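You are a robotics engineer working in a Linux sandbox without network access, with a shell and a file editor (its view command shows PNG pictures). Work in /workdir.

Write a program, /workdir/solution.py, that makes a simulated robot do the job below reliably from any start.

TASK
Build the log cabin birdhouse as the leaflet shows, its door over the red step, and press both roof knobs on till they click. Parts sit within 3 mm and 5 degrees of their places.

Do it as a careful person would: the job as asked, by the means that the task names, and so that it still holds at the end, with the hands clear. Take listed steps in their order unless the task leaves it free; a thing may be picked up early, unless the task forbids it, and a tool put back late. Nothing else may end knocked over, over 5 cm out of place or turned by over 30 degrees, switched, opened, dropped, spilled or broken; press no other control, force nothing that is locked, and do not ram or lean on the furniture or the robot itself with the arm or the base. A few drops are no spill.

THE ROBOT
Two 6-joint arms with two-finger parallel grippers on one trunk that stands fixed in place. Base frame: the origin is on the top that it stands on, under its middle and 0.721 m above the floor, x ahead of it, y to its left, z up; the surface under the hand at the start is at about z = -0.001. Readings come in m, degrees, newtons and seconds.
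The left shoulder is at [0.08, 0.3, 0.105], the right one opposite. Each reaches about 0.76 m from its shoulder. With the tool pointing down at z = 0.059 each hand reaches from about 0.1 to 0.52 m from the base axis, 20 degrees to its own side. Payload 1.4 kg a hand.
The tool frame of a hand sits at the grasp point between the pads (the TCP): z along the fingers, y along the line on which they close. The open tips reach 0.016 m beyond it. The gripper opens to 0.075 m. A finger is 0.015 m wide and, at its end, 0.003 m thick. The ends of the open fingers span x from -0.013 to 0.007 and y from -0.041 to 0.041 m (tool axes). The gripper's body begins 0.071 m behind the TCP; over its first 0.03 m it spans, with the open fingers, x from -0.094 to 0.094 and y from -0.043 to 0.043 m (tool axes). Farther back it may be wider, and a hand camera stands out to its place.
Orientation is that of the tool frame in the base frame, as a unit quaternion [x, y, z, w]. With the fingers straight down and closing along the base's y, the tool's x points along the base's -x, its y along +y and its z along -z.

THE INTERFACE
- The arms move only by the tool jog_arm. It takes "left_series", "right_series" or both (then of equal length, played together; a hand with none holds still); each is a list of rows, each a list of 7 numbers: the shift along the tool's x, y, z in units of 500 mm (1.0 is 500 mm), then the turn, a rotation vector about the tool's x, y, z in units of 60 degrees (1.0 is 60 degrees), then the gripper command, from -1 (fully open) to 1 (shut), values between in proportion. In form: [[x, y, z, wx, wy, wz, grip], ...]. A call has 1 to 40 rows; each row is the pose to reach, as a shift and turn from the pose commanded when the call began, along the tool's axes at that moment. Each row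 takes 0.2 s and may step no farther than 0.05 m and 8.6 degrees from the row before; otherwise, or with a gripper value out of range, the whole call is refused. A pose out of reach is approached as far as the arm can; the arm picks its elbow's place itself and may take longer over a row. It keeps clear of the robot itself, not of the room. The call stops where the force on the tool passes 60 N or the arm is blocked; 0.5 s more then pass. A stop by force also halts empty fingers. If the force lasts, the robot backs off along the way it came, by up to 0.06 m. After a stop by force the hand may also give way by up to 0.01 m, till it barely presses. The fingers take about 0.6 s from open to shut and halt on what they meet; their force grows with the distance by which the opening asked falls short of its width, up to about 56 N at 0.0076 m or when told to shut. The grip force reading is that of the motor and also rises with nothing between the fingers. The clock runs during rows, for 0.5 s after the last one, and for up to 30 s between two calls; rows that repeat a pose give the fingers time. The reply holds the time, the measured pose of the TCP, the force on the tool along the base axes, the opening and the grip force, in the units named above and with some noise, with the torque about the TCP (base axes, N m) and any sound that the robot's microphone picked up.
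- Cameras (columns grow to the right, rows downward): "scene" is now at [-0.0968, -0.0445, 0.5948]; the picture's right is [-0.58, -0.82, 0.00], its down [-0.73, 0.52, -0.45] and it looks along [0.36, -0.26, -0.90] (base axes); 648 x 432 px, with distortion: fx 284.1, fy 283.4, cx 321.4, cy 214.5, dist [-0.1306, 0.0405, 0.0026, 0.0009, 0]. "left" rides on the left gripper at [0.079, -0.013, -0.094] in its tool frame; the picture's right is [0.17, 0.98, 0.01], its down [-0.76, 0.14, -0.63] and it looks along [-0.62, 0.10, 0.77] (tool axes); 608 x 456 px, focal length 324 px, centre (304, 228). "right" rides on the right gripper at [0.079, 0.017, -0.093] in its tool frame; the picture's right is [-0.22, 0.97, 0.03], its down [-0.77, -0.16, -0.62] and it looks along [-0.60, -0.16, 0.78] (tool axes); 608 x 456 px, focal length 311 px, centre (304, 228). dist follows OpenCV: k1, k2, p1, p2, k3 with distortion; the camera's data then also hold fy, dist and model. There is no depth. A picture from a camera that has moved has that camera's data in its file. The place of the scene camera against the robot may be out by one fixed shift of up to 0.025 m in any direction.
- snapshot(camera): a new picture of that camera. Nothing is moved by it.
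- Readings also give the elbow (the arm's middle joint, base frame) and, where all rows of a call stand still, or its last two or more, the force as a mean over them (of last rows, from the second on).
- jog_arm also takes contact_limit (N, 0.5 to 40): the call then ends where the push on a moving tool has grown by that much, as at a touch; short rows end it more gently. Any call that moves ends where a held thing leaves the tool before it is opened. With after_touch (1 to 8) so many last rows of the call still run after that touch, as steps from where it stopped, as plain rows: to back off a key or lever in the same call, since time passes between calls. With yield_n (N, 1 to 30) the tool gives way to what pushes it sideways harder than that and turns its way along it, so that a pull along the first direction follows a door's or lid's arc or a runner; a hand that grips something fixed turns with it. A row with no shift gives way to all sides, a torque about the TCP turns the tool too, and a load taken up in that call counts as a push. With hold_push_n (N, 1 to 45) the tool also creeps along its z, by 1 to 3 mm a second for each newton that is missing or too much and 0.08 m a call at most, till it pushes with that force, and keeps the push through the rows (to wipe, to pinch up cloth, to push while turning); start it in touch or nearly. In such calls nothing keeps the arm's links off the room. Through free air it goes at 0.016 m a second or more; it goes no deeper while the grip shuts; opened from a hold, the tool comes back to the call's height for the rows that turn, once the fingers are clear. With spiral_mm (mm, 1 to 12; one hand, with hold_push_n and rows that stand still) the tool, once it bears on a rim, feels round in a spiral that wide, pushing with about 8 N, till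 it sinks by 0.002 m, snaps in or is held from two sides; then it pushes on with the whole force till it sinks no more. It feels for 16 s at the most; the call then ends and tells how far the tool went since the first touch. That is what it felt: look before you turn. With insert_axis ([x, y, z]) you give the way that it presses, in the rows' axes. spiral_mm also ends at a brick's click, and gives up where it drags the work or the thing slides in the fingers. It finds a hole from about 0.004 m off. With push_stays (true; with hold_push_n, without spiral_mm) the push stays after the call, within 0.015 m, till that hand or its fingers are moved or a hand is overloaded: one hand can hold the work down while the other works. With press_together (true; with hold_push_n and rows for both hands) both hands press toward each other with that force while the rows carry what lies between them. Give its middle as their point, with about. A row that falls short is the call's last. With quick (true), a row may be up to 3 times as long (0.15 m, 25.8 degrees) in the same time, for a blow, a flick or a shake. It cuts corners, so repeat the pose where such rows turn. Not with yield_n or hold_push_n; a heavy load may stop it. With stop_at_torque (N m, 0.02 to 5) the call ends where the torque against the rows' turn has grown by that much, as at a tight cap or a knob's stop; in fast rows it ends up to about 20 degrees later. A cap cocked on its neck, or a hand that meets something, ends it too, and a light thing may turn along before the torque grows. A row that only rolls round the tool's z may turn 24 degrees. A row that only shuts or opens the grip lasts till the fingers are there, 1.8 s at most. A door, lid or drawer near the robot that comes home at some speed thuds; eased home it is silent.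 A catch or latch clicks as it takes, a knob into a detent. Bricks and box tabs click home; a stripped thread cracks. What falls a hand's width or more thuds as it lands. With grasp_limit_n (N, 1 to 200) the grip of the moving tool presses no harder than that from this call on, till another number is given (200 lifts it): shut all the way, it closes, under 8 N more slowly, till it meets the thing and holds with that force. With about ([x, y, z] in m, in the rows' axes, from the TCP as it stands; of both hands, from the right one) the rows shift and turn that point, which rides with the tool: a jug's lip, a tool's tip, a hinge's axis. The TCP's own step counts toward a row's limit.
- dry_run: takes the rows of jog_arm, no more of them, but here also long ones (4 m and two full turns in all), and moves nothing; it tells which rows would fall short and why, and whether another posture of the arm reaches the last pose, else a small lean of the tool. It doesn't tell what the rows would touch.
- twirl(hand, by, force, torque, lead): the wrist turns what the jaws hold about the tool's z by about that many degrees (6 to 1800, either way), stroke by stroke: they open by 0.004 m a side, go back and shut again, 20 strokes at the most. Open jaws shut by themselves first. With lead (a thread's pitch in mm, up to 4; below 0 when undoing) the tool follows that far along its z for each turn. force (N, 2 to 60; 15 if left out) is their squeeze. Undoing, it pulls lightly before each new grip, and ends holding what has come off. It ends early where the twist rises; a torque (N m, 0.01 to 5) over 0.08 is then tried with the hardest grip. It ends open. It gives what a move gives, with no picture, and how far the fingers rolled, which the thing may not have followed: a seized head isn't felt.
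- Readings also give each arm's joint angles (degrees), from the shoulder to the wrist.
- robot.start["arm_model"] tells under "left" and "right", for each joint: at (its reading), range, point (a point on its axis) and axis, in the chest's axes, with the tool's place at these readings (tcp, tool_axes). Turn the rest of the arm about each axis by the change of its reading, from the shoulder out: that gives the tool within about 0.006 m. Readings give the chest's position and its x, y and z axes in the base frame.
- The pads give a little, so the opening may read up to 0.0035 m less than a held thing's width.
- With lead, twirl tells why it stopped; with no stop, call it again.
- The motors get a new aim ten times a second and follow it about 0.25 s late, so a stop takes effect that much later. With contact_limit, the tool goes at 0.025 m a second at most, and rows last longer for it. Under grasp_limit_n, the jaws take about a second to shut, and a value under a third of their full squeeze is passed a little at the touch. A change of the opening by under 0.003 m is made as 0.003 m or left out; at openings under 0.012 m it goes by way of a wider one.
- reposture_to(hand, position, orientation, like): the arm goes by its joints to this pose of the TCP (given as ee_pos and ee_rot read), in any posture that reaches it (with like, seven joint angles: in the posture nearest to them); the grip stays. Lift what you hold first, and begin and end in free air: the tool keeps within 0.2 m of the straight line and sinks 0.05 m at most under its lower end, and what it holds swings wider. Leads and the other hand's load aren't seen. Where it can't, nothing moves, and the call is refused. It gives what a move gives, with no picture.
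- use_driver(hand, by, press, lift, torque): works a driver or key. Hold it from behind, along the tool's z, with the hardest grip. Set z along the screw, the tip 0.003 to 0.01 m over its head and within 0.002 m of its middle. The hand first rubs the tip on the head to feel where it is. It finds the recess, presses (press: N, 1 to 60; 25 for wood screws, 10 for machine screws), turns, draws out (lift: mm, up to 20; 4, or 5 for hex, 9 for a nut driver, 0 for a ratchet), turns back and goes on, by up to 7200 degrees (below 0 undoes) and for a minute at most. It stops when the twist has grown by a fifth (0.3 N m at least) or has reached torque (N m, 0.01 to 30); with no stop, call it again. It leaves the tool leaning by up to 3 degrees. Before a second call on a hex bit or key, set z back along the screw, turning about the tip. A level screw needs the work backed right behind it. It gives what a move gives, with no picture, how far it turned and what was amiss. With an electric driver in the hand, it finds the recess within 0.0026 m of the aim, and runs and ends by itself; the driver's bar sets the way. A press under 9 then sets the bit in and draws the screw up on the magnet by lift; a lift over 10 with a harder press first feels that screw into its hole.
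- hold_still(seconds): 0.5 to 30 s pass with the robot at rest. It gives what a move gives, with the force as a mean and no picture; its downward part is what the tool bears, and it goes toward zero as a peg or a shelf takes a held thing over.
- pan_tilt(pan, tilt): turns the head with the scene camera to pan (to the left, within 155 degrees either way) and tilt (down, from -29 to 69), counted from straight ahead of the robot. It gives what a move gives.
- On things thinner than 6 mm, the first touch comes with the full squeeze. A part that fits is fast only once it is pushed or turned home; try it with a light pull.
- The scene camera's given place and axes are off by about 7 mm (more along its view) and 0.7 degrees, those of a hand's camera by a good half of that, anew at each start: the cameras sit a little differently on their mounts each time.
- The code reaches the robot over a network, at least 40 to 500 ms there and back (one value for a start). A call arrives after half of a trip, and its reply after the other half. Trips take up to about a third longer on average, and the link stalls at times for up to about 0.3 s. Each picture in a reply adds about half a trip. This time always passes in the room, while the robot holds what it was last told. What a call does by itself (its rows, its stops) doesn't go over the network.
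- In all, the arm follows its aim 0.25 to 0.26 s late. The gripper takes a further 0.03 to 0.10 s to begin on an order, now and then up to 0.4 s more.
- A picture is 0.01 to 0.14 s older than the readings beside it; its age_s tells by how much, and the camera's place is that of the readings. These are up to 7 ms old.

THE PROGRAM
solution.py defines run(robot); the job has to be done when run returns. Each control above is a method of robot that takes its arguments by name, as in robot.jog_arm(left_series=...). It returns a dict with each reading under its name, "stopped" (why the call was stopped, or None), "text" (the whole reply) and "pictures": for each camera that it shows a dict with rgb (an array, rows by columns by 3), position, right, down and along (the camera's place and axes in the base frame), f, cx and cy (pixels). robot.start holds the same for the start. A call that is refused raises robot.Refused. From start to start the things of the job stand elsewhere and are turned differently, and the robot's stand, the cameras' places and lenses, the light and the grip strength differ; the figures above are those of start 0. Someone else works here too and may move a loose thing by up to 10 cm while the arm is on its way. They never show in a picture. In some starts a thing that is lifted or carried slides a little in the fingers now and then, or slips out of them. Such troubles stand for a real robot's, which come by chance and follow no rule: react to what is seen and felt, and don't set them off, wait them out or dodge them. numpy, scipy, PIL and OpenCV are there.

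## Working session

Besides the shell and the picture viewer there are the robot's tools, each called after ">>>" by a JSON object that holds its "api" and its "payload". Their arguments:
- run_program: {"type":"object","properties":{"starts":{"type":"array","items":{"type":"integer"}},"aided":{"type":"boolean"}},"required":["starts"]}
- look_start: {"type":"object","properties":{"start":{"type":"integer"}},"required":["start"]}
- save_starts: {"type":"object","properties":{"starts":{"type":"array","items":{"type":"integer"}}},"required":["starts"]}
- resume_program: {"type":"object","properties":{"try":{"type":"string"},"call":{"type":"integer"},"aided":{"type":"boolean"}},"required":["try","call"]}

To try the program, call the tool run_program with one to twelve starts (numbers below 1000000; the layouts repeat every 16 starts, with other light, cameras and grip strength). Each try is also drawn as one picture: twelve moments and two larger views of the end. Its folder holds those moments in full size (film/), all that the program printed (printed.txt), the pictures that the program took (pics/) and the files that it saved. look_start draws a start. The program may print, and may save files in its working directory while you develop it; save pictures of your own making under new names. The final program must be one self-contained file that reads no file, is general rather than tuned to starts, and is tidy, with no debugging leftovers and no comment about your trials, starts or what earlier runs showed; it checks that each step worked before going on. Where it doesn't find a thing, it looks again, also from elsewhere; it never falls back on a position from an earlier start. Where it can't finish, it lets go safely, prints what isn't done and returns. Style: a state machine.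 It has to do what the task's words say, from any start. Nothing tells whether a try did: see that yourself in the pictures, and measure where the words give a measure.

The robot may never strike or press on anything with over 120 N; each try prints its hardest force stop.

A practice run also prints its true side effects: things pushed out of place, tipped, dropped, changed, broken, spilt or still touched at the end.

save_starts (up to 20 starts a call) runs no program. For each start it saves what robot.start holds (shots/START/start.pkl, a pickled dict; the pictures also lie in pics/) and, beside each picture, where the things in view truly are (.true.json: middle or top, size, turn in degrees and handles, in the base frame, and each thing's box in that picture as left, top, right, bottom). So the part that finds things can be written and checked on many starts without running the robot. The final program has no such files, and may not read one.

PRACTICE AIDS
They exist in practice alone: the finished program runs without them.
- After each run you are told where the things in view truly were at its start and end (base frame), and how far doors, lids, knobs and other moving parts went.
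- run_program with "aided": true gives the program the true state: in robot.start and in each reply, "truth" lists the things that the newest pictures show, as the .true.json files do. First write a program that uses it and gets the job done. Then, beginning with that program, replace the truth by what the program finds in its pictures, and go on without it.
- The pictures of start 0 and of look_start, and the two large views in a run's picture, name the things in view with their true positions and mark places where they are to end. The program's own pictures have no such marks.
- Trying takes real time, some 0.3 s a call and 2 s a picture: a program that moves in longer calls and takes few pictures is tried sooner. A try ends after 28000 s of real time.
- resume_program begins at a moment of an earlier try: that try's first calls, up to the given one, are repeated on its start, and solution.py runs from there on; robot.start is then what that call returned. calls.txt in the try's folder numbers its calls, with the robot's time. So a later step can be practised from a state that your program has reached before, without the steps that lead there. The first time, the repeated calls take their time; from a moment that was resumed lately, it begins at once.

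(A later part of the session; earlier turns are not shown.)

```bash
cd /workdir && cat m/i_task.py
```

```text
# ---------------------------------------------------------------------------- state machine

SEATED = spread([0.6, 0.6, 0.25], [1.0, 0.2, 0.4])
RELEASED = spread([1.5, 1.5, 2], [3, 1.5, 1])
GRIPPED = spread([1.2, 0.4, 1.2], [1.5, 1.0, 0.5])
MOST_SETBACKS, MOST_STEPS = 10, 70


class Builder:
    """Each state is a method that does one step, checks it and returns the next state."""

    def __init__(self, robot):
        self.robot, self.bench = robot, Bench(robot)
        self.slots, self.spots, self.plan, self.yaw = leaflet_steps(), [], None, 0
        self.working, self.urgent, self.faults = set(self.bench.arms), list(TALL), []
        self.steps = self.setbacks = self.setbacks_in_hand = 0
        self.dropped = False

    def run(self):
        state = self.overlook
        state = dev_resume(self, state)  #dev
        while state:
            dbg('==', state.__name__, self.slot.name if self.slot else '', 't=%.0f' % max(a.reply['t'] for a in self.bench.arms), 'call', CALLS[0])  #dev
            try:
                state = state()
            except (Setback, self.robot.Refused) as setback:
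                print(f"{state.__name__}: {setback}")
                dbg('!! SETBACK', setback)  #dev
                self.setbacks += 1
                state = self.recover
            self.steps += 1
            if state and (self.setbacks > MOST_SETBACKS or self.steps > MOST_STEPS):
                state = self.finish
            state = dev_hook(self, state)  #dev

    # The house

    @property
    def slot(self):
        """The next empty slot."""
        return next((slot for slot in self.slots if slot.part is None), None)

    def target(self):
        """Where the next part belongs, given where the parts below it are."""
        slot = self.slot
        points = np.array([transform(support.part.local() @ inverse(support.nominal), point) if support else point
                           for support, point in zip(slot.supports, transform(slot.nominal, slot.kind.seats))])
        along = points[-1] - points[0]
        rotation = turn(Z, np.degrees(np.arctan2(along[1], along[0])))
        return self.bench.house.pose() @ shift(*points.mean(0)) @ rotation @ shift(*-slot.kind.seats.mean(0))

    def measure_seat(self, view):
        """Measures the house and the parts that carry the next one, unless the roof shades them."""
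        fit = self.bench.measure_house(view)
        for support in filter(None, self.slot.supports) if self.slot.kind is not ROOF else ():
            view.measure(support.part, PEG if self.slot.kind is KNOB else None)
        return fit

    # Getting about

    def use(self, arm):
        """Gets the other arm out of the way."""
        for other in self.working - {arm}:
            self.park(other)
        self.working = {arm}

    def park(self, arm):
        if not any(self.station(arm, azimuth, 0.25, 0.22) for azimuth in (-55, -80, -30)):
            raise Setback("an arm can't get out of the way")

    def station(self, arm, azimuth, radius, height):
        """Goes to a place over the table, given as seen from the arm's shoulder; False if it can't."""
        pose = shift(*SHOULDER[arm.side][:2], height) @ turn(Z, MIRROR[arm.side] * azimuth) @ shift(radius) @ TOOL_DOWN
        return arm.reach([arm.leaning(pose, margin=3)], self.bench.relief())

    def viewpoint(self, arm, point, aside=0, distance=0.25, azimuth=None):
        """Looks at a point from that azimuth, or from so far aside of the arm's own, as nearly as can be."""
        self.use(arm)
        arm.clear_view()
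        if azimuth is None:
            x, y, _ = -arm.outward(point)
            azimuth = np.degrees(np.arctan2(y, x)) + aside
        aim = transform(arm.camera.local(), np.array([0, -0.28, 0.96]))
        aims = [arm.camera.local()[:3, 3] + (aim - arm.camera.local()[:3, 3]) * (distance + more) for more in (0, 0.05)]
        poses = (arm.leaning(shift(*point) @ turn(Z, azimuth + off) @ turn(X, 180) @ shift(*-aim), point, margin=3)
                 for off in (0, 20, -20, 40, -40, 70, -70, 100, -100, 140, -140) for aim in aims)
        return self.bench.look(arm) if arm.reach(poses, self.bench.relief()) else None

    def standing_off(self, arm, pose):
        """Looks from near a pose over the work, set back so that the camera sees all of it."""
        poses = (arm.nearest(shift(z=extra) @ pose @ shift(back)) for extra in (0, 0.015, 0.035, 0.06) for back in (0.02, 0))
        if not arm.reach(poses, self.bench.relief()):
            raise Setback("there is no clear way")
        return self.bench.look(arm)

    def examine(self, view, sure=0.5):
        if view:
            self.bench.register(view)
            self.bench.discover(view, sure)

    def sweep(self, arm, azimuths, radius, kinds):
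        """Looks over the table from these stations, and closer wherever a missing thing may be."""
        bench = self.bench
        for azimuth in azimuths:
            if bench.missing(kinds):
                self.use(arm)
                arm.clear_view()
                if self.station(arm, azimuth, radius, 0.19) or self.station(arm, azimuth, radius, 0.24):
                    self.examine(bench.look(arm))

    def follow_hints(self, kinds, most=8):
        for _ in range(most):
            point = self.bench.next_hint(kinds)
            if point is None:
                return
            dbg('   hint', point * 1000)  #dev
            left = point[1] > 0 and norm(point[:2] - SHOULDER["right"][:2]) > 0.5 - 0.2 * (point[0] < 0.12)
            arm = self.bench.left if left else self.bench.right
            if left:
                self.calibrate_left()
            self.examine(self.viewpoint(arm, point), 0.44)

    def calibrate_left(self):
        """Before its first work, the left arm learns its errors from what the right one has found."""
        arm = self.bench.left
        if not arm.calibrated:
            self.use(arm)
            for azimuth in (50, 75, 25):
                if self.station(arm, azimuth, 0.25, 0.19):
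                    self.examine(self.bench.look(arm))
            arm.calibrated = True

    # States that look round

    def overlook(self):
        """The scene camera's first look, with the right arm to one side and then to the other."""
        bench = self.bench
        for arm in bench.arms:
            fingers = Body(bench.belief, arm, np.eye(4), spread(0.2, 0.1))
            view = View(self.robot.start["pictures"][arm.side], arm.camera, [])
            view.measure(fingers, hand_shape(arm.opening, FINGER), [], spread(0.4, 0.8), 0.012)
            arm.set_fingers(0.002)
        self.use(bench.right)
        for azimuth, pan, tilt in ((50, -72, 69), (-70, -12, 66)):
            self.station(bench.right, azimuth, 0.25, 0.19)
            view = bench.overview(pan, tilt)
            if azimuth > 0:
                bench.find_leaflet(view)
            self.examine(view)
        return self.calibrate

    def calibrate(self):
        """Looks at the floor from three sides, which tells the right arm's errors."""
        bench, seen = self.bench, 0
        for aside, distance in ((0, 0.27), (70, 0.24), (-70, 0.24), (35, 0.27), (-35, 0.27)):
            if bench.house is None:
                self.follow_hints([FLOOR], 3)
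                self.sweep(bench.right, (-25, 0, 25, -50, 50), 0.18, [FLOOR])
            if bench.house is None:
                raise Setback("the floor can't be found")
            view = self.viewpoint(bench.right, bench.house.position(), aside, distance)
            if view and bench.measure_house(view):
                seen += 1
            elif view:
                bench.forget(bench.house)
                bench.discover(view)
            if seen == 3:
                return self.survey
        raise Setback("the floor can't be measured")

    def survey(self):
        bench = self.bench
        self.sweep(bench.right, (-22, -48, -74, -100), 0.23, [ROOF, LONG_LOG])
        self.follow_hints([ROOF, LONG_LOG])
        self.sweep(bench.right, (5, 32, 58), 0.23, PARTS)
        self.follow_hints(PARTS)
        return self.choose

    def search(self):
        """Looks everywhere for a tall or fallen part that might be in the way, or for the part that is needed next."""
        bench, kinds = self.bench, self.bench.missing(self.urgent) or [self.slot.kind]
        self.follow_hints(kinds)
        for azimuth, pan, tilt in ((-70, -12, 66), (50, -72, 69)):
            if bench.missing(kinds) and kinds[0] not in LOGS:
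                self.use(bench.right)
                self.station(bench.right, azimuth, 0.25, 0.24)
                self.examine(bench.overview(pan, tilt))
                self.follow_hints(kinds)
        for radius in (0.2, 0.3):
            self.sweep(bench.right, range(70, -120, -24), radius, kinds)
            self.follow_hints(kinds)
            if bench.missing(kinds):
                self.calibrate_left()
                self.sweep(bench.left, range(95, -10, -24), radius, kinds)
                self.follow_hints(kinds)
        if bench.missing(kinds):
            bench.upset.update(kinds)
            self.setbacks += 3
            raise Setback(f"a {kinds[0].name} can't be found")
        return self.choose

    def find_fallen(self):
        """Looks from several sides for how a part has come to lie."""
        bench, arm, part = self.bench, self.plan.arm, self.plan.part
        point, count = part.position() * [1, 1, 0] + [0, 0, 0.02], len(bench.things)
        bench.forget(part)
        bench.upset.add(part.kind)
        self.urgent.append(part.kind)
        for aside in (0, 70, -70, 35, -35, 110, -110):
            if len(bench.things) < count and bench.missing([part.kind]):
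                self.examine(self.viewpoint(arm, point, aside, 0.27))
        return self.choose

    def find_house(self):
        """Looks from farther off for a house that isn't where it was."""
        bench = self.bench
        for aside in (0, 60, -60):
            bench.house.loosen(spread([30, 30, 0], [0, 0, 7]))
            view = self.viewpoint(bench.right, bench.house.position(), aside, 0.3)
            if view and bench.measure_house(view):
                return self.carry if bench.right.held else self.choose
        raise Setback("the house can't be found")

    def find_door(self):
        """Looks at the gables' faces till it is plain which one has the door."""
        for side, gable in itertools.product((90, -90), self.bench.loose(GABLE)):
            if self.door_gable() is None:
                point = gable.position() + [0, 0, 0.03]
                x, y, _ = -self.bench.right.outward(point)
                azimuths = sorted((heading(gable.pose()) + side, heading(gable.pose()) - side),
                                  key=lambda azimuth: -side * (x * np.cos(np.radians(azimuth)) + y * np.sin(np.radians(azimuth))))
                self.examine(self.viewpoint(self.bench.right, point, distance=0.22, azimuth=azimuths[0]))
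        if self.door_gable() is None:
            raise Setback("the door can't be made out")
        return self.choose

    def door_gable(self):
        gables = self.bench.loose(GABLE)
        marks = [np.median(gable.door_marks) if gable.door_marks else 0.5 for gable in gables]
        return gables[np.argmax(marks)] if max(marks, default=0) > 0.6 and np.ptp(marks + [0.5]) > 0.15 else None

    # States that build

    def choose(self):
        bench, slot = self.bench, self.slot
        if bench.right.clicks < sum(part.kind is KNOB for part in bench.mounted):
            return self.press
        if slot is None:
            return self.inspect
        if not bench.loose(slot.kind) or bench.missing(self.urgent):
            return self.search
        strays = bench.strays()
        plan = self.rescue(strays)
        if plan is None:
            if slot.door and self.door_gable() is None:
                return self.find_door
            parts = [part for part in ([self.door_gable()] if slot.door else bench.loose(slot.kind)) if part not in strays]
            plan = (best_plan(bench, parts, self.target(), self.spots) if parts else None) or self.rescue(parts)
        self.plan = plan
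        if plan is None:
            for part in bench.loose(slot.kind):
                bench.forget(part)
            self.setbacks += 1
            raise Setback(f"no {slot.kind.name} can be reached")
        dbg('   plan', plan.arm.side, name_of(plan.part), round(plan.cost, 2), plan.yaw, plan.grasp[:3, 3] * 1000, round(180 - lean(plan.grasp)), type(plan).__name__, 'tool', round(180 - lean(plan.pick_pose())), 'att', round(lean(plan.attitude)), plan.spot is not None and plan.spot[:3, 3] * 1000)  #dev
        if plan.arm is bench.left and not plan.arm.calibrated:
            self.calibrate_left()
            return self.choose
        return self.approach

    def rescue(self, parts):
        """A plan to get the first of the parts that can be got at onto a free spot."""
        return next(filter(None, (rescue_plan(self.bench, part, self.spots) for part in parts)), None)

    def approach(self):
        """Goes over the part and makes sure of it and of its neighbours."""
        bench, arm, part = self.bench, self.plan.arm, self.plan.part
        self.use(arm)
        arm.set_fingers(self.plan.opening)
        view = self.standing_off(arm, self.plan.pick_pose(part.kind.standoff))
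        if not bench.confirm(view, part):
            self.follow_hints([part.kind], 1)
            return self.choose
        bench.register(view, part)
        return self.grasp

    def grasp(self):
        plan, arm, part = self.plan, self.plan.arm, self.plan.part
        kind, goal, relief = part.kind, plan.pick_pose(), self.bench.relief(*plan.touchable)
        if not (arm.fits(goal, relief, arm.opening - 0.003, 0) and arm.permits(arm.line(goal))
                and arm.reach([arm.nearest(plan.pick_pose(plan.depth + 0.009))], relief, 0.012)):
            raise Setback(f"there is no room to take the {kind.name} that way")
        arm.move(plan.pick_pose(plan.depth))
        arm.settle(plan.pick_pose(plan.depth), 0.0015)
        arm.move(goal, 0.008)
        arm.settle(goal, 0.0007 if kind is KNOB else 0.001, tries=3)
        dbg('   at pick', to_twist(inverse(goal) @ arm.pose()) * U)  #dev
        slack = to_twist(inverse(arm.pose()) @ goal) * [1, 0, 1, 0, 1, 0]
        arm.set_fingers(0)
        dbg('   width', arm.opening)  #dev
        if not arm.grips(plan.width):
            raise Setback(f"the fingers missed the {kind.name}")
        if not part.fallen:
            self.spots.append(part.pose() @ shift(z=-kind.rest))
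        part.attach(arm, from_twist(slack) @ inverse(plan.grasp), GRIPPED)
        arm.held, arm.held_width, self.setbacks_in_hand = part, plan.width, 0
        arm.rise(0.03)
        return self.carry

    def place(self):
        """Where the part in hand is to go."""
        return (self.target() if self.plan.spot is None else self.plan.spot) @ turn(Z, self.yaw)

    def hold(self):
        """The tool in the frame of that place, once the part is there."""
        return self.plan.attitude @ inverse(self.plan.part.local())

    def tool_over(self, height):
        return tool_over(self.plan.arm, self.plan.part.kind, self.place(), self.hold(), height)

    def measure_held(self, view):
        """Measures the part in hand, which may have slid between the pads."""
        part = self.plan.part
        for slide in (spread([1.5, 0, 1.5], [0, 1.5, 0]), spread([6, 0.3, 4], [3, 9, 1])):
            part.loosen(slide, inverse(part.local()) @ shift(z=0.009))
            if view.measure(part):
                return
        if self.plan.spot is None:
            raise Setback(f"the {part.kind.name} has shifted in the hand")

    def carry(self):
        bench, arm, part = self.bench, self.plan.arm, self.plan.part
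        self.yaw = 0
        ways = ways_down(arm, part.kind, self.place(), self.hold(), bench.relief(), 1)
        if not ways:
            raise Setback(f"the {part.kind.name} can't be set down as it is held")
        self.yaw = min(ways)[1]
        pose = shift(z=max(0.04, part.kind.travel + 0.03)) @ self.tool_over(0)
        view = self.standing_off(arm, self.toward_middle() @ pose if self.plan.spot is None else pose)
        self.measure_held(view)
        if self.plan.spot is not None:
            bench.register(view)
            return self.set_down
        if not self.measure_seat(view) and part.kind is not ROOF:
            return self.find_house
        return self.seat

    def toward_middle(self):
        """The shift from the slot toward the house's middle that brings all of the house into view."""
        inward = (self.bench.house.position() - self.target()[:3, 3]) * [1, 1, 0]
        return shift(*inward * (0 if self.slot.kind is KNOB else 0.6))

    def set_down(self):
        """Lays the part on a free spot."""
        arm, part = self.plan.arm, self.plan.part
        arm.move(self.tool_over(0.012))
        arm.settle(self.tool_over(0.012), 0.001, tries=3)
        arm.move(self.tool_over(-0.002), 0.004, free=False)
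        part.attach(WORLD, self.place(), spread([2, 2, 1], [0.5, 0.5, 1.5]))
        part.failures = []
        arm.let_go()
        arm.rise(part.kind.standoff)
        if isinstance(self.plan, Rescue):
            return self.find_fallen
        self.bench.register(self.bench.look(arm))
        return self.choose

    def misfit(self):
        """Where the seats of the part in hand are against their places, in the slot's axes."""
        seats = self.slot.kind.seats
        return transform(inverse(self.place()) @ self.plan.part.pose(), seats) - seats

    def line_up(self):
        """Brings the part to just over its seat, by the hand camera."""
        arm, part = self.plan.arm, self.plan.part
        travel = part.kind.travel
        arm.move(self.tool_over(travel + 0.007))
        view = self.bench.look(arm)
        dbg('   before look', self.misfit().ravel() * 1000)  #dev
        self.measure_held(view)
        self.measure_seat(view)
        dbg('   after look', self.misfit().ravel() * 1000)  #dev
        hover = self.tool_over(travel + 0.003)
        arm.move(hover)
        arm.settle(hover, 0.0004, transform(part.local(), part.kind.seats))
        dbg('   hover', self.misfit().ravel() * 1000, arm.force)  #dev

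    def seen_height(self):
        """How far over its seat the camera shows the part in hand to be."""
        arm, part = self.plan.arm, self.plan.part
        arm.belief.loosen(arm.drift, spread(1.5, 0.5))
        part.loosen(spread([0.3, 0.1, 0.5], [0.5, 0.7, 0.2]))
        self.bench.jostle()
        view = self.bench.look(arm)
        view.measure(part)
        self.measure_seat(view)
        dbg('   SEEN', self.misfit().ravel() * 1000)  #dev
        return self.misfit()[:, 2].max()

    def seat(self):
        arm, part = self.plan.arm, self.plan.part
        travel = part.kind.travel
        arm.move(arm.leaning(self.tool_over(travel + 0.016)))
        for leeway in (0.0025, 0.003, 0.0035):
            self.line_up()
            for height in ramp(travel, -0.003, 0.0095):
                arm.move(self.tool_over(height), 0.003, free=False)
                dbg('   pressed', round(height * 1000), self.misfit().ravel() * 1000, arm.force)  #dev
                if self.misfit()[:, 2].mean() > height + 0.005:
                    break
            if self.seen_height() < leeway + part.kind.proud:
                return self.release
            arm.move(arm.leaning(self.tool_over(travel + 0.012)))
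            arm.belief.reset(arm.drift, arm.DRIFT_SIGMAS)
        raise Setback(f"the {part.kind.name} doesn't go in")

    def release(self):
        """Draws the wall plumb by the seated part and lets go."""
        bench, arm, part, slot = self.bench, self.plan.arm, self.plan.part, self.slot
        plumb = flattened(bench.house.pose() @ slot.nominal @ turn(Z, self.yaw))
        tool = shift(z=0.0007) @ plumb @ inverse(flattened(part.pose())) @ arm.pose()
        seats = transform(part.local(), part.kind.seats)
        dbg('   plumb', (transform(tool, seats) - transform(arm.pose(), seats)).ravel() * 1000)  #dev
        arm.move(tool, free=False)
        arm.settle(tool, 0.0006, seats, 3)
        arm.let_go()
        arm.belief.reset(arm.drift, arm.DRIFT_SIGMAS)
        bench.jostle()
        part.attach(bench.house, slot.nominal, RELEASED)
        arm.rise(part.kind.standoff - 0.01, tool)
        return self.check

    def check(self):
        """Looks whether the part has stayed in its seat, from other sides too if it seems not to have."""
        bench, arm, part, slot = self.bench, self.plan.arm, self.plan.part, self.slot
        above = self.toward_middle() @ shift(z=part.kind.standoff) @ self.place() @ self.plan.grasp
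        for aside in (0, 50, -50):
            part.attach(bench.house, slot.nominal, RELEASED)
            view = self.viewpoint(arm, part.position(), aside, 0.22) if aside else self.standing_off(arm, above)
            if view and self.shows_seated(view):
                break
        else:
            raise Setback(f"the {part.kind.name} isn't seated")
        part.attach(bench.house, flattened(inverse(bench.house.pose()) @ self.target()) @ shift(z=slot.nominal[2, 3]), SEATED)
        view.measure(part)
        if part.kind is ROOF:
            for support in slot.supports:
                support.part.loosen(spread(0.3, [0.7, 0, 0]))
        slot.part, self.setbacks, self.steps = part, 0, 0
        dbg('   WALL', [((s.part.local() - s.nominal)[:2, 3] * 1000).round(1).tolist() for s in self.slots if s.part][-3:])  #dev
        dev_truth(self)  #dev
        return self.choose

    def shows_seated(self, view):
        part, seats = self.plan.part, self.slot.kind.seats
        self.measure_seat(view)
        if not view.measure(part):
            return False
        error = transform(inverse(self.target()) @ part.pose(), seats) - seats
        dbg('   PLACED', error.ravel() * 1000, 'vs nominal', to_twist(inverse(self.slot.nominal) @ part.local()) * U)  #dev
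        return np.abs(error).max() < 0.0033 + part.kind.proud

    def press(self):
        """Pushes a knob home with the tips of the shut fingers, harder step by step, till it clicks."""
        bench, arm = self.bench, self.bench.right
        knobs = [slot.part for slot in self.slots if slot.part and slot.kind is KNOB]
        knob = knobs[(-1 - self.setbacks // 2) % len(knobs)]
        self.use(arm)
        arm.set_fingers(0)
        view = self.standing_off(arm, shift(z=0.02) @ pressing_pose(arm, knob))
        knob.loosen(spread(0.6, 0))
        bench.measure_house(view)
        if not view.measure(knob):
            raise Setback("a knob isn't on its peg")
        pose = pressing_pose(arm, knob)
        arm.move(shift(z=0.008) @ pose)
        arm.move(shift(z=0.004) @ pose)
        arm.settle(shift(z=0.004) @ pose, 0.0006, FINGERTIP[None])
        arm.move(shift(z=-0.001) @ pose, 0.003, free=False)
        touch, clicks = arm.pose(), arm.clicks
        dbg('   touch', (transform(touch, FINGERTIP) - transform(pose, FINGERTIP)) * 1000, arm.force, 'lean', 180 - lean(pose), 'lead', arm.lead)  #dev
        for force in (6, 14, 22, 28, 33, 38, 43, 47, 51, 54, 57):
            arm.push(touch, FINGERTIP, force)
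            dbg('   pushed', force, (transform(arm.pose(), FINGERTIP) - transform(touch, FINGERTIP)) * 1000, arm.force, 'q', arm.q)  #dev
            if arm.clicks > clicks:
                break
        self.bench.look(arm)  #dev
        for less in ramp(force, 0, 14):
            arm.push(touch, FINGERTIP, less)
            dbg('   eased', round(less), (transform(arm.pose(), FINGERTIP) - transform(touch, FINGERTIP)) * 1000, arm.force)  #dev
        arm.rise(0.02, touch)
        bench.jostle()
        if arm.clicks <= clicks:
            raise Setback("a knob didn't click")
        self.setbacks = self.steps = 0
        return self.choose

    def inspect(self):
        """Measures the finished house from several sides."""
        bench = self.bench
        for aside in (0, 65, -65):
            view = self.viewpoint(bench.right, bench.house.position() + [0, 0, 0.07], aside, 0.27)
            if view and bench.measure_house(view):
                for part in bench.mounted:
                    if view.outline(part).share > 0.2:
                        view.measure(part)
            dbg('   WALL', [((s.part.local() - s.nominal)[:3, 3] * 1000).round(1).tolist() for s in self.slots if s.part][-7:])  #dev
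            dev_truth(self)  #dev
        errors = {slot.name: to_twist(inverse(slot.nominal) @ slot.part.local()) for slot in self.slots}
        dbg('   ERRORS', [round(norm(e[:3]) * 1000, 1) for e in errors.values()], [round(np.degrees(norm(e[3:5])), 1) for e in errors.values()])  #dev
        self.faults = [f"setting {name} true" for name, error in errors.items()
                       if norm(error[:3]) > 0.003 or np.degrees(norm(error[3:5])) > 5]
        return self.finish

    # States for when things go wrong, and the last one

    def recover(self):
        """Backs the hand off and finds out where the part has got to."""
        bench = self.bench
        for arm in self.working:
            if arm.held and not arm.grips(arm.held_width):
                arm.held.attach(WORLD, arm.held.pose(), RELEASED)
                arm.held, self.dropped = None, True
            if arm.held is None and arm.grip == 1 and arm.opening > 0.003:
                arm.set_fingers(arm.opening + 0.01)
            arm.rise(0.03)
        if self.plan is None or self.plan.part not in bench.things:
            return self.choose if bench.house else self.calibrate
        arm, part = self.plan.arm, self.plan.part
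        if self.dropped:
            self.dropped = False
            return self.find_fallen
        if arm.held:
            self.setbacks_in_hand += 1
            return self.carry if self.setbacks_in_hand < 2 else self.put_back
        if part.parent is WORLD:
            part.failures.append((arm.side, self.plan.pick_pose()))
        elif not any(slot.part is part for slot in self.slots):
            part.attach(WORLD, part.pose(), spread(3, 4))
            part.fallen = True
            bench.upset.add(part.kind)
            self.urgent.append(part.kind)
        return self.choose

    def put_back(self):
        """Finds a free spot for the part in hand, so that it can be taken anew."""
        arm, part, relief = self.plan.arm, self.plan.part, self.bench.relief()
        for grasp in (inverse(part.local()), self.plan.grasp):
            for place in free_places(part.kind, self.spots[::-1], relief):
                if ways_down(arm, part.kind, place, self.plan.attitude @ grasp, relief):
                    part.attach(arm, inverse(grasp), GRIPPED)
                    self.plan.spot = place
                    return self.carry
        raise Setback(f"there is nowhere to put the {part.kind.name}")

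    def finish(self):
        """Lays down what is still in hand, gets the hands clear and tells what isn't done."""
        for arm in self.working:
            try:
                if arm.held:
                    arm.lay_down(self.bench.relief())
                self.park(arm)
            except (Setback, self.robot.Refused) as setback:
                print(f"finish: {setback}")
        left = [slot.name for slot in self.slots if slot.part is None] + self.faults
        left += ["pressing the knobs home"] * (self.bench.right.clicks < KNOB.count)
        print("Not done: " + ", ".join(left) if left else "The birdhouse is built and both knobs have clicked.")


def run(robot):
    Builder(robot).run()
```

```bash
cd /workdir && cat m/a_math.py m/b_shapes.py
```

```text
"""Builds the log cabin birdhouse.

The parts are found by fitting their edges to the pictures.  One Kalman filter holds the poses
of all parts together with the errors of the arms and cameras, so every look also calibrates
the robot.  A state machine (class Builder) fetches, seats and checks one part after another.

Poses are 4 x 4 matrices in metres; the world frame is the base frame with z = 0 on the table.
Angles are in degrees, except in twists (x, y, z and a rotation vector in radians).
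"""
import itertools

import cv2
import numpy as np
from scipy.spatial import ConvexHull
from scipy.spatial.transform import Rotation

MM = 0.001
X, Y, Z = 0, 1, 2


# ------------------------------------------------------------------------------------ poses

def frame(rotation=np.eye(3), position=(0, 0, 0)):
    pose = np.eye(4)
    pose[:3, :3], pose[:3, 3] = rotation, position
    return pose


def shift(x=0.0, y=0.0, z=0.0):
    return frame(position=(x, y, z))


def turn(axis, degrees):
    pose = np.eye(4)
    i, j, angle = (axis + 1) % 3, (axis + 2) % 3, np.radians(degrees)
    pose[i, i] = pose[j, j] = np.cos(angle)
    pose[j, i] = np.sin(angle)
    pose[i, j] = -pose[j, i]
    return pose


def inverse(pose):
    return frame(pose[:3, :3].T, -pose[:3, 3] @ pose[:3, :3])


def transform(pose, points):
    return points @ pose[:3, :3].T + pose[:3, 3]


def from_twist(twist):
    return frame(cv2.Rodrigues(np.array(twist[3:], float))[0], twist[:3])


def to_twist(pose):
    return np.r_[pose[:3, 3], Rotation.from_matrix(pose[:3, :3]).as_rotvec()]


def adjoint(pose):
    """The matrix that turns a twist in the frame of a pose into one in its parent's frame."""
    rotation = pose[:3, :3]
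    return np.block([[rotation, np.cross(pose[:3, 3], rotation.T).T], [np.zeros((3, 3)), rotation]])


def spread(millimetres, degrees):
    """Six standard deviations of a twist; each argument is one number or three."""
    return np.r_[np.ones(3) * millimetres * MM, np.ones(3) * np.radians(degrees)]


def heading(pose):
    return np.degrees(np.arctan2(pose[1, 0], pose[0, 0]))


def flattened(pose):
    """The level pose on the table that has the place and heading of a pose."""
    return shift(*pose[:2, 3]) @ turn(Z, heading(pose))


def lean(pose):
    """Angle between the z axis of a pose and that of its parent frame."""
    return np.degrees(np.arccos(np.clip(pose[2, 2], -1, 1)))


def norm(vectors):
    return np.linalg.norm(vectors, axis=-1)


def unit(vectors):
    return vectors / norm(vectors)[..., None]


# ------------------------------------------------------------------------------- kinematics

JOINT_LOW = np.array([-148, -88, 2, -88, 2, -118.0])
JOINT_HIGH = np.array([173, 118, 175, 88, 178, 118.0])
SHOULDER = {"left": np.array([0.06, 0.3, 0.105]), "right": np.array([0.06, -0.3, 0.105])}
MIRROR = {"left": -1, "right": 1}
WRIST_TO_TCP = np.array([0.044, 0, 0.1663])
TOOL_DOWN = turn(Y, 180)


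def link_frames(side, q):
    """Frames at the shoulder, the elbow, the two wrist joints and the TCP."""
    m = MIRROR[side]
    shoulder = shift(*SHOULDER[side]) @ turn(Z, m * q[0]) @ shift(0.02) @ turn(Y, q[1])
    elbow = shoulder @ shift(z=0.264) @ turn(Y, q[2])
    wrist = elbow @ shift(-0.06, 0, 0.245) @ turn(Y, q[3])
    hand = wrist @ shift(z=0.074) @ turn(X, m * (q[4] - 90)) @ turn(Z, m * q[5])
    return shoulder, elbow, wrist, hand, hand @ shift(*WRIST_TO_TCP)


def forward(side, q):
    return link_frames(side, q)[-1]


def solve_joints(side, pose):
    """Elbow-up joint angles for a tool pose, or None if it is too far away."""
    m = MIRROR[side]
    hand = transform(pose, -WRIST_TO_TCP) - SHOULDER[side]
    azimuth = np.degrees(np.arctan2(hand[1], hand[0]))
    r = (turn(Z, -azimuth) @ pose)[:3, :3]
    pitch = np.arctan2(r[0, 2], r[2, 2]) % (2 * np.pi)
    sideways, roll = np.degrees([np.arcsin(np.clip(-r[1, 2], -1, 1)), np.arctan2(r[1, 0], r[1, 1])])
    out = np.hypot(hand[0], hand[1]) - 0.02 - 0.074 * np.sin(pitch)
    up = hand[2] - 0.074 * np.cos(pitch)
    upper, fore = 0.264, np.hypot(0.245, 0.06)
    cosine = (out ** 2 + up ** 2 - upper ** 2 - fore ** 2) / (2 * upper * fore)
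    if abs(cosine) > 1:
        return None
    bend = np.arccos(cosine)
    shoulder = np.arctan2(out, up) - np.arctan2(fore * np.sin(bend), upper + fore * cosine)
    elbow = bend + np.arctan2(0.06, 0.245)
    return np.array([m * azimuth, *np.degrees([shoulder, elbow, pitch - shoulder - elbow]),
                     90 + m * sideways, m * roll])


def gravity_torques(side, q):
    """Rough torques (N m) of the arm's own weight about its three pitch joints."""
    shoulder, elbow, wrist, hand, tool = (f[:3, 3] for f in link_frames(side, q))
    outward = turn(Z, MIRROR[side] * q[0])[:3, 0]
    masses = [(1.5, (shoulder + elbow) / 2), (1.0, (elbow + wrist) / 2), (1.2, (wrist + hand + tool) / 3)]
    return np.array([sum(9.81 * mass * (centre - pivot) @ outward for mass, centre in masses[i:])
                     for i, pivot in enumerate((shoulder, elbow, wrist))])


# ----------------------------------------------------------------------------------- shapes

RING = 24
GOLDEN_ANGLE = np.pi * (3 - np.sqrt(5))


def circle(radius, count=RING):
    angles = (np.arange(count) + 0.5) * 2 * np.pi / count
    return radius * np.c_[np.cos(angles), np.sin(angles)]


def placed(section, axis, level):
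    """The corners of a flat figure, set at that level along an axis."""
    return np.insert(np.array(section, float), axis, level, axis=1)


def closed(corners):
    return np.vstack([corners, corners[:1]])


class Shape:
    """Edges and convex solids of a rigid thing: given in millimetres, kept in metres."""

    def __init__(self):
        self.points, self.directions = np.zeros((0, 3)), np.zeros((0, 3))
        self.rings, self.ring_axes = np.zeros((0, RING, 3)), np.zeros((0, 3))
        self.skin, self.normals = np.zeros((0, 3)), np.zeros((0, 3))
        self.hulls, self.planes = [], []
        self.clouds = {}

    def edge(self, corners, step=3.0):
        corners = np.array(corners, float)
        legs = np.diff(corners, axis=0)
        ends = np.cumsum(norm(legs))
        count = max(1, round(ends[-1] / step))
        way = (np.arange(count) + 0.5) * ends[-1] / count
        leg = np.searchsorted(ends, way)
        along = legs[leg] / norm(legs[leg])[:, None]
        self.points = np.vstack([self.points, (corners[leg + 1] - along * (ends[leg] - way)[:, None]) * MM])
        self.directions = np.vstack([self.directions, along])

    def solid(self, corners):
        hull = ConvexHull(np.array(corners, float) * MM)
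        planes = hull.equations[np.unique(hull.equations.round(5), axis=0, return_index=True)[1]]
        self.hulls.append(hull)
        self.planes.append(planes + [0, 0, 0, 0.25 * MM])

    def block(self, low, high):
        self.solid(list(itertools.product(*zip(low, high))))

    def prism(self, section, axis, low, high, step=3.0):
        """A solid with sharp edges."""
        faces = placed(section, axis, low), placed(section, axis, high)
        self.solid(np.vstack(faces))
        for pair in zip(*faces):
            self.edge(pair, step)
        for face in faces:
            for pair in zip(face, closed(face)[1:]):
                self.edge(pair, step)

    def rod(self, section, axis, low, high, step=3.5):
        """A round solid, whose outline depends on the point of view."""
        self.solid(np.vstack([placed(section, axis, low), placed(section, axis, high)]))
        count = max(1, round((high - low) / step))
        levels = low + (np.arange(count) + 0.5) * (high - low) / count
        self.rings = np.vstack([self.rings, [placed(section, axis, level) * MM for level in levels]])
        self.ring_axes = np.vstack([self.ring_axes, np.tile(np.eye(3)[axis], (count, 1))])

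    def dome(self, radius, low, high, count=180):
        """The upper half of a ball on the z axis, cut off flat."""
        heights, angles = np.linspace(0, high - low, count) / radius, np.arange(count) * GOLDEN_ANGLE
        normals = np.c_[np.sqrt(1 - heights ** 2)[:, None] * np.c_[np.cos(angles), np.sin(angles)], heights]
        self.skin = np.vstack([self.skin, (radius * normals + [0, 0, low]) * MM])
        self.normals = np.vstack([self.normals, normals])
        self.solid(np.vstack([placed(circle(np.sqrt(radius ** 2 - (z - low) ** 2), 16), Z, z)
                              for z in np.linspace(low, high, 4)]))

    def include(self, other, pose):
        for name in ("points", "rings", "skin"):
            setattr(self, name, np.vstack([getattr(self, name), transform(pose, getattr(other, name))]))
        for name in ("directions", "ring_axes", "normals"):
            setattr(self, name, np.vstack([getattr(self, name), getattr(other, name) @ pose[:3, :3].T]))
        for hull in other.hulls:
            self.solid(transform(pose, hull.points) / MM)

    def edges(self, eye):
        """Points and directions of the edges and outlines as seen from the eye."""
        rays, axes = self.rings - eye, self.ring_axes[:, None]
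        rays -= axes * (rays * axes).sum(2, keepdims=True)
        middle = rays.mean(1, keepdims=True)
        angles = np.arctan2((rays * np.cross(axes, middle)).sum(2), (rays * middle).sum(2))
        rows = np.flatnonzero(np.ptp(angles, axis=1) < 2.5)
        outlines = [self.rings[rows, pick(angles[rows], axis=1)] for pick in (np.argmin, np.argmax)]
        tangents = np.cross(self.normals, unit(self.skin - eye))
        grazed = norm(tangents) > 0.995
        return (np.vstack([self.points, *outlines, self.skin[grazed]]),
                np.vstack([self.directions, self.ring_axes[rows], self.ring_axes[rows], tangents[grazed]]))

    def hides(self, points, eye):
        hidden = np.zeros(len(points), bool)
        for planes in self.planes:
            at_point, at_eye = points @ planes[:, :3].T + planes[:, 3], planes[:, :3] @ eye + planes[:, 3]
            open_ = np.flatnonzero(~((at_point > 0) & (at_eye > 0)).any(1) & ~hidden)
            at_point = at_point[open_]
            crossing = at_point / (at_point - at_eye + 1e-12)
            hidden[open_] = np.where(at_point > 0, crossing, 0).max(1) < np.where(at_eye > 0, crossing, 1).min(1)
        return hidden

    def cloud(self, spacing):
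        """Points all over the surface, about so far apart."""
        if spacing not in self.clouds:
            points = []
            for hull in self.hulls:
                for a, b, c in hull.points[hull.simplices]:
                    n, m = (int(norm(v) / spacing * 1.5) + 2 for v in (b - a, c - a))
                    u, v = np.meshgrid(np.linspace(0, 1, n), np.linspace(0, 1, m))
                    inside = u + v <= 1 + 1e-9
                    points += [a + np.outer(u[inside], b - a) + np.outer(v[inside], c - a),
                               np.linspace(b, c, max(n, m))]
            points = np.vstack(points)
            self.clouds[spacing] = points[np.unique((points / spacing).round(), axis=0, return_index=True)[1]]
        return self.clouds[spacing]


def log_shape(half, notch, bottom=-10.0, r=10.7, side=9.85, top=9.7, flat=4.9, gap=10.5):
    """Origin in the middle, x along the log; the notches face up and down."""
    shape = Shape()
    full = np.clip(circle(r), [-side, max(bottom, -top)], [side, top])
    thin = np.clip(full, [-side, -flat], [side, flat])
    width = np.sqrt(r ** 2 - flat ** 2)
    cuts = [-half, -notch - gap, -notch + gap, notch - gap, notch + gap, half]
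    for i in range(5):
        shape.rod(thin if i % 2 else full, X, cuts[i], cuts[i + 1])
    for x in (-half, half):
        shape.edge(closed(placed(full, X, x)), 2)
    for up in (1, -1) if bottom < -flat else (1,):
        arch = np.vstack([(width, flat), full[full[:, 1] > flat], (-width, flat)]) * [1, up]
        for x in cuts[1:5]:
            shape.edge(placed(arch, X, x), 2)
            shape.edge(placed(arch[[0, -1]], X, x), 2)
        for start, y in itertools.product((1, 3), (-width, width)):
            shape.edge([(cuts[start], y, up * flat), (cuts[start + 1], y, up * flat)], 3.5)
    return shape


def floor_shape(px=94.6, py=79.6, pz=15.2, sx=39.6, sy=111.5, sz=10.8, lx=58, lz=15.5, half=71.8, notch=45, z0=2.8, **log):
    """Origin on the table under the plate's middle; the red step lies toward -y."""
    shape = Shape()
    shape.prism([(-px, -py), (px, -py), (px, py), (-px, py)], Z, z0, pz, 4.5)
    shape.prism([(-sx, -sy), (sx, -sy), (sx, -py), (-sx, -py)], Z, z0, sz, 4.5)
    for x in (-lx, lx):
        shape.include(log_shape(half, notch, pz - lz, **log), shift(x * MM, 0, lz * MM) @ turn(Z, 90))
    return shape


def gable_shape(hx=84.9, t=9.9, h0=13.7, ax=9, h1=63, pr=3.1, ph=96, tip=1.8, cone=3, nd=4.9):
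    """Origin in the middle of the underside, x along the gable."""
    shape = Shape()
    wall = [(hx, h0), (ax, h1), (-ax, h1), (-hx, h0)]
    feet = [(-hx, -68.5), (-47.5, 47.5), (68.5, hx)]
    shape.solid(np.vstack([placed(wall + [(-hx, nd), (hx, nd)], Y, y) for y in (-t, t)]))
    for left, right in feet:
        shape.block((left, -t, 0), (right, t, nd + 1))
    underside = [corner for a, b in feet for corner in ((a, nd), (a, 0), (b, 0), (b, nd))][1:-1]
    faces = [placed(wall + underside, Y, y) for y in (-t, t)]
    for pair in zip(*faces):
        shape.edge(pair, 2.5)
    for face in faces:
        for pair in zip(face, closed(face)[1:]):
            shape.edge(pair, 3.5)
    shape.rod(circle(pr), Z, h1, ph - cone, 2)
    shape.rod(circle((pr + tip) / 2), Z, ph - cone, ph, 3)
    return shape


def door_shape(dr=14, dz=31, t=9.9):
    """The rim of the door on both faces of a gable."""
    shape = Shape()
    for y in (-t, t):
        shape.edge(closed(placed(circle(dr) + [0, dz], Y, y)), 3)
    return shape


def roof_shape(bl=74, bw=9.1, bh=22, hx=45, hr=4.15, pl=74.5, iz=14.9, uz=21.2, ey=99, ez=72.6, fy=97.4, fz=79):
    """Origin in the middle of the ridge's top, x along the ridge."""
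    shape = Shape()
    shape.prism([(-bw, -bh), (bw, -bh), (bw, 0), (-bw, 0)], X, -bl, bl, 2.5)
    for side in (-1, 1):
        shape.prism([(side * bw, -iz), (side * ey, -ez), (side * fy, -fz), (side * bw, -uz)], X, -pl, pl, 6)
        shape.edge(closed(placed(circle(hr) + [side * hx, 0], Z, 0)), 1.2)
    return shape


def knob_shape(radius=8.95, waist=11.9, top=20):
    """Origin in the middle of the underside, where the hole is."""
    shape = Shape()
    shape.rod(circle(radius), Z, 0, waist, 1.5)
    shape.dome(radius, waist, top)
    shape.edge(closed(placed(circle(radius), Z, 0)), 1.6)
    shape.edge(closed(placed(circle(np.sqrt(radius ** 2 - (top - waist) ** 2)), Z, top)), 2)
    return shape


FINGER_SECTIONS = [(15.8, -5.2, 5.1, 2.5), (9.6, -12, 7.1, 2.5), (-13.4, -28.4, 7, 6.5), (-43.4, -47.8, 10.3, 15.7)]


def finger_shape(sections=FINGER_SECTIONS):
    """One finger in the tool's axes, with its pad on y = 0; sections are z, x from, x to, thickness."""
    shape = Shape()
    rims = [np.array([(back, 0, z), (front, 0, z), (front, thick, z), (back, 0.6 * thick, z)])
            for z, back, front, thick in sections]
    shape.edge(rims[0][:3], 2)
    for near, far in zip(rims, rims[1:]):
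        shape.solid(np.vstack([near, far]))
        for pair in zip(near[:3], far[:3]):
            shape.edge(pair, 2)
    shape.solid([(x, y, z) for z, back in ((-43, -48), (-60, -90), (-71, -90))
                 for x in (back, 10) for y in (0, 17 if z > -50 else 26)])
    return shape


def hand_shape(opening, finger):
    """Both fingers at that opening (m) and the gripper's body."""
    shape = Shape()
    for side in (-1, 1):
        shape.include(finger, shift(y=side * opening / 2) @ np.diag([1, side, 1, 1]))
    shape.block((-90, -45, -85), (6, 45, -66))
    shape.block((-78, -34, -200), (-10, 34, -85))
    return shape


def peg_shape():
    """The end of a gable's peg that stands out of the ridge, in the gable's frame."""
    shape = Shape()
    shape.rod(circle(3.1), Z, 85, 93, 0.8)
    shape.rod(circle(2.5), Z, 93, 96, 1.5)
    shape.edge(closed(placed(circle(1.8), Z, 96)), 1.5)
    return shape


def leaflet_shape():
    """Origin under the middle of the lower edge, which runs along y; the sheet leans toward -x."""
    shape = Shape()
    corners = np.array([(0, 210, 2), (0, -210, 2), (-150, -210, 267), (-150, 210, 267)])
    shape.solid(np.vstack([corners, corners - [3, 0, 1]]))
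    shape.edge(closed(corners), 8)
    return shape


def camera_shape(place):
    """A hand camera at its place (m) and its bracket, in the tool's axes."""
    shape = Shape()
    shape.block(place / MM - 17, place / MM + 17)
    shape.block((-10, -20, -125), (65, 20, -95))
    return shape


FINGER = finger_shape()
WIDE_FINGER = finger_shape([(z + 2 * (z > 10), back - 2, front + 2, thick + 3)
                            for z, back, front, thick in FINGER_SECTIONS])
```

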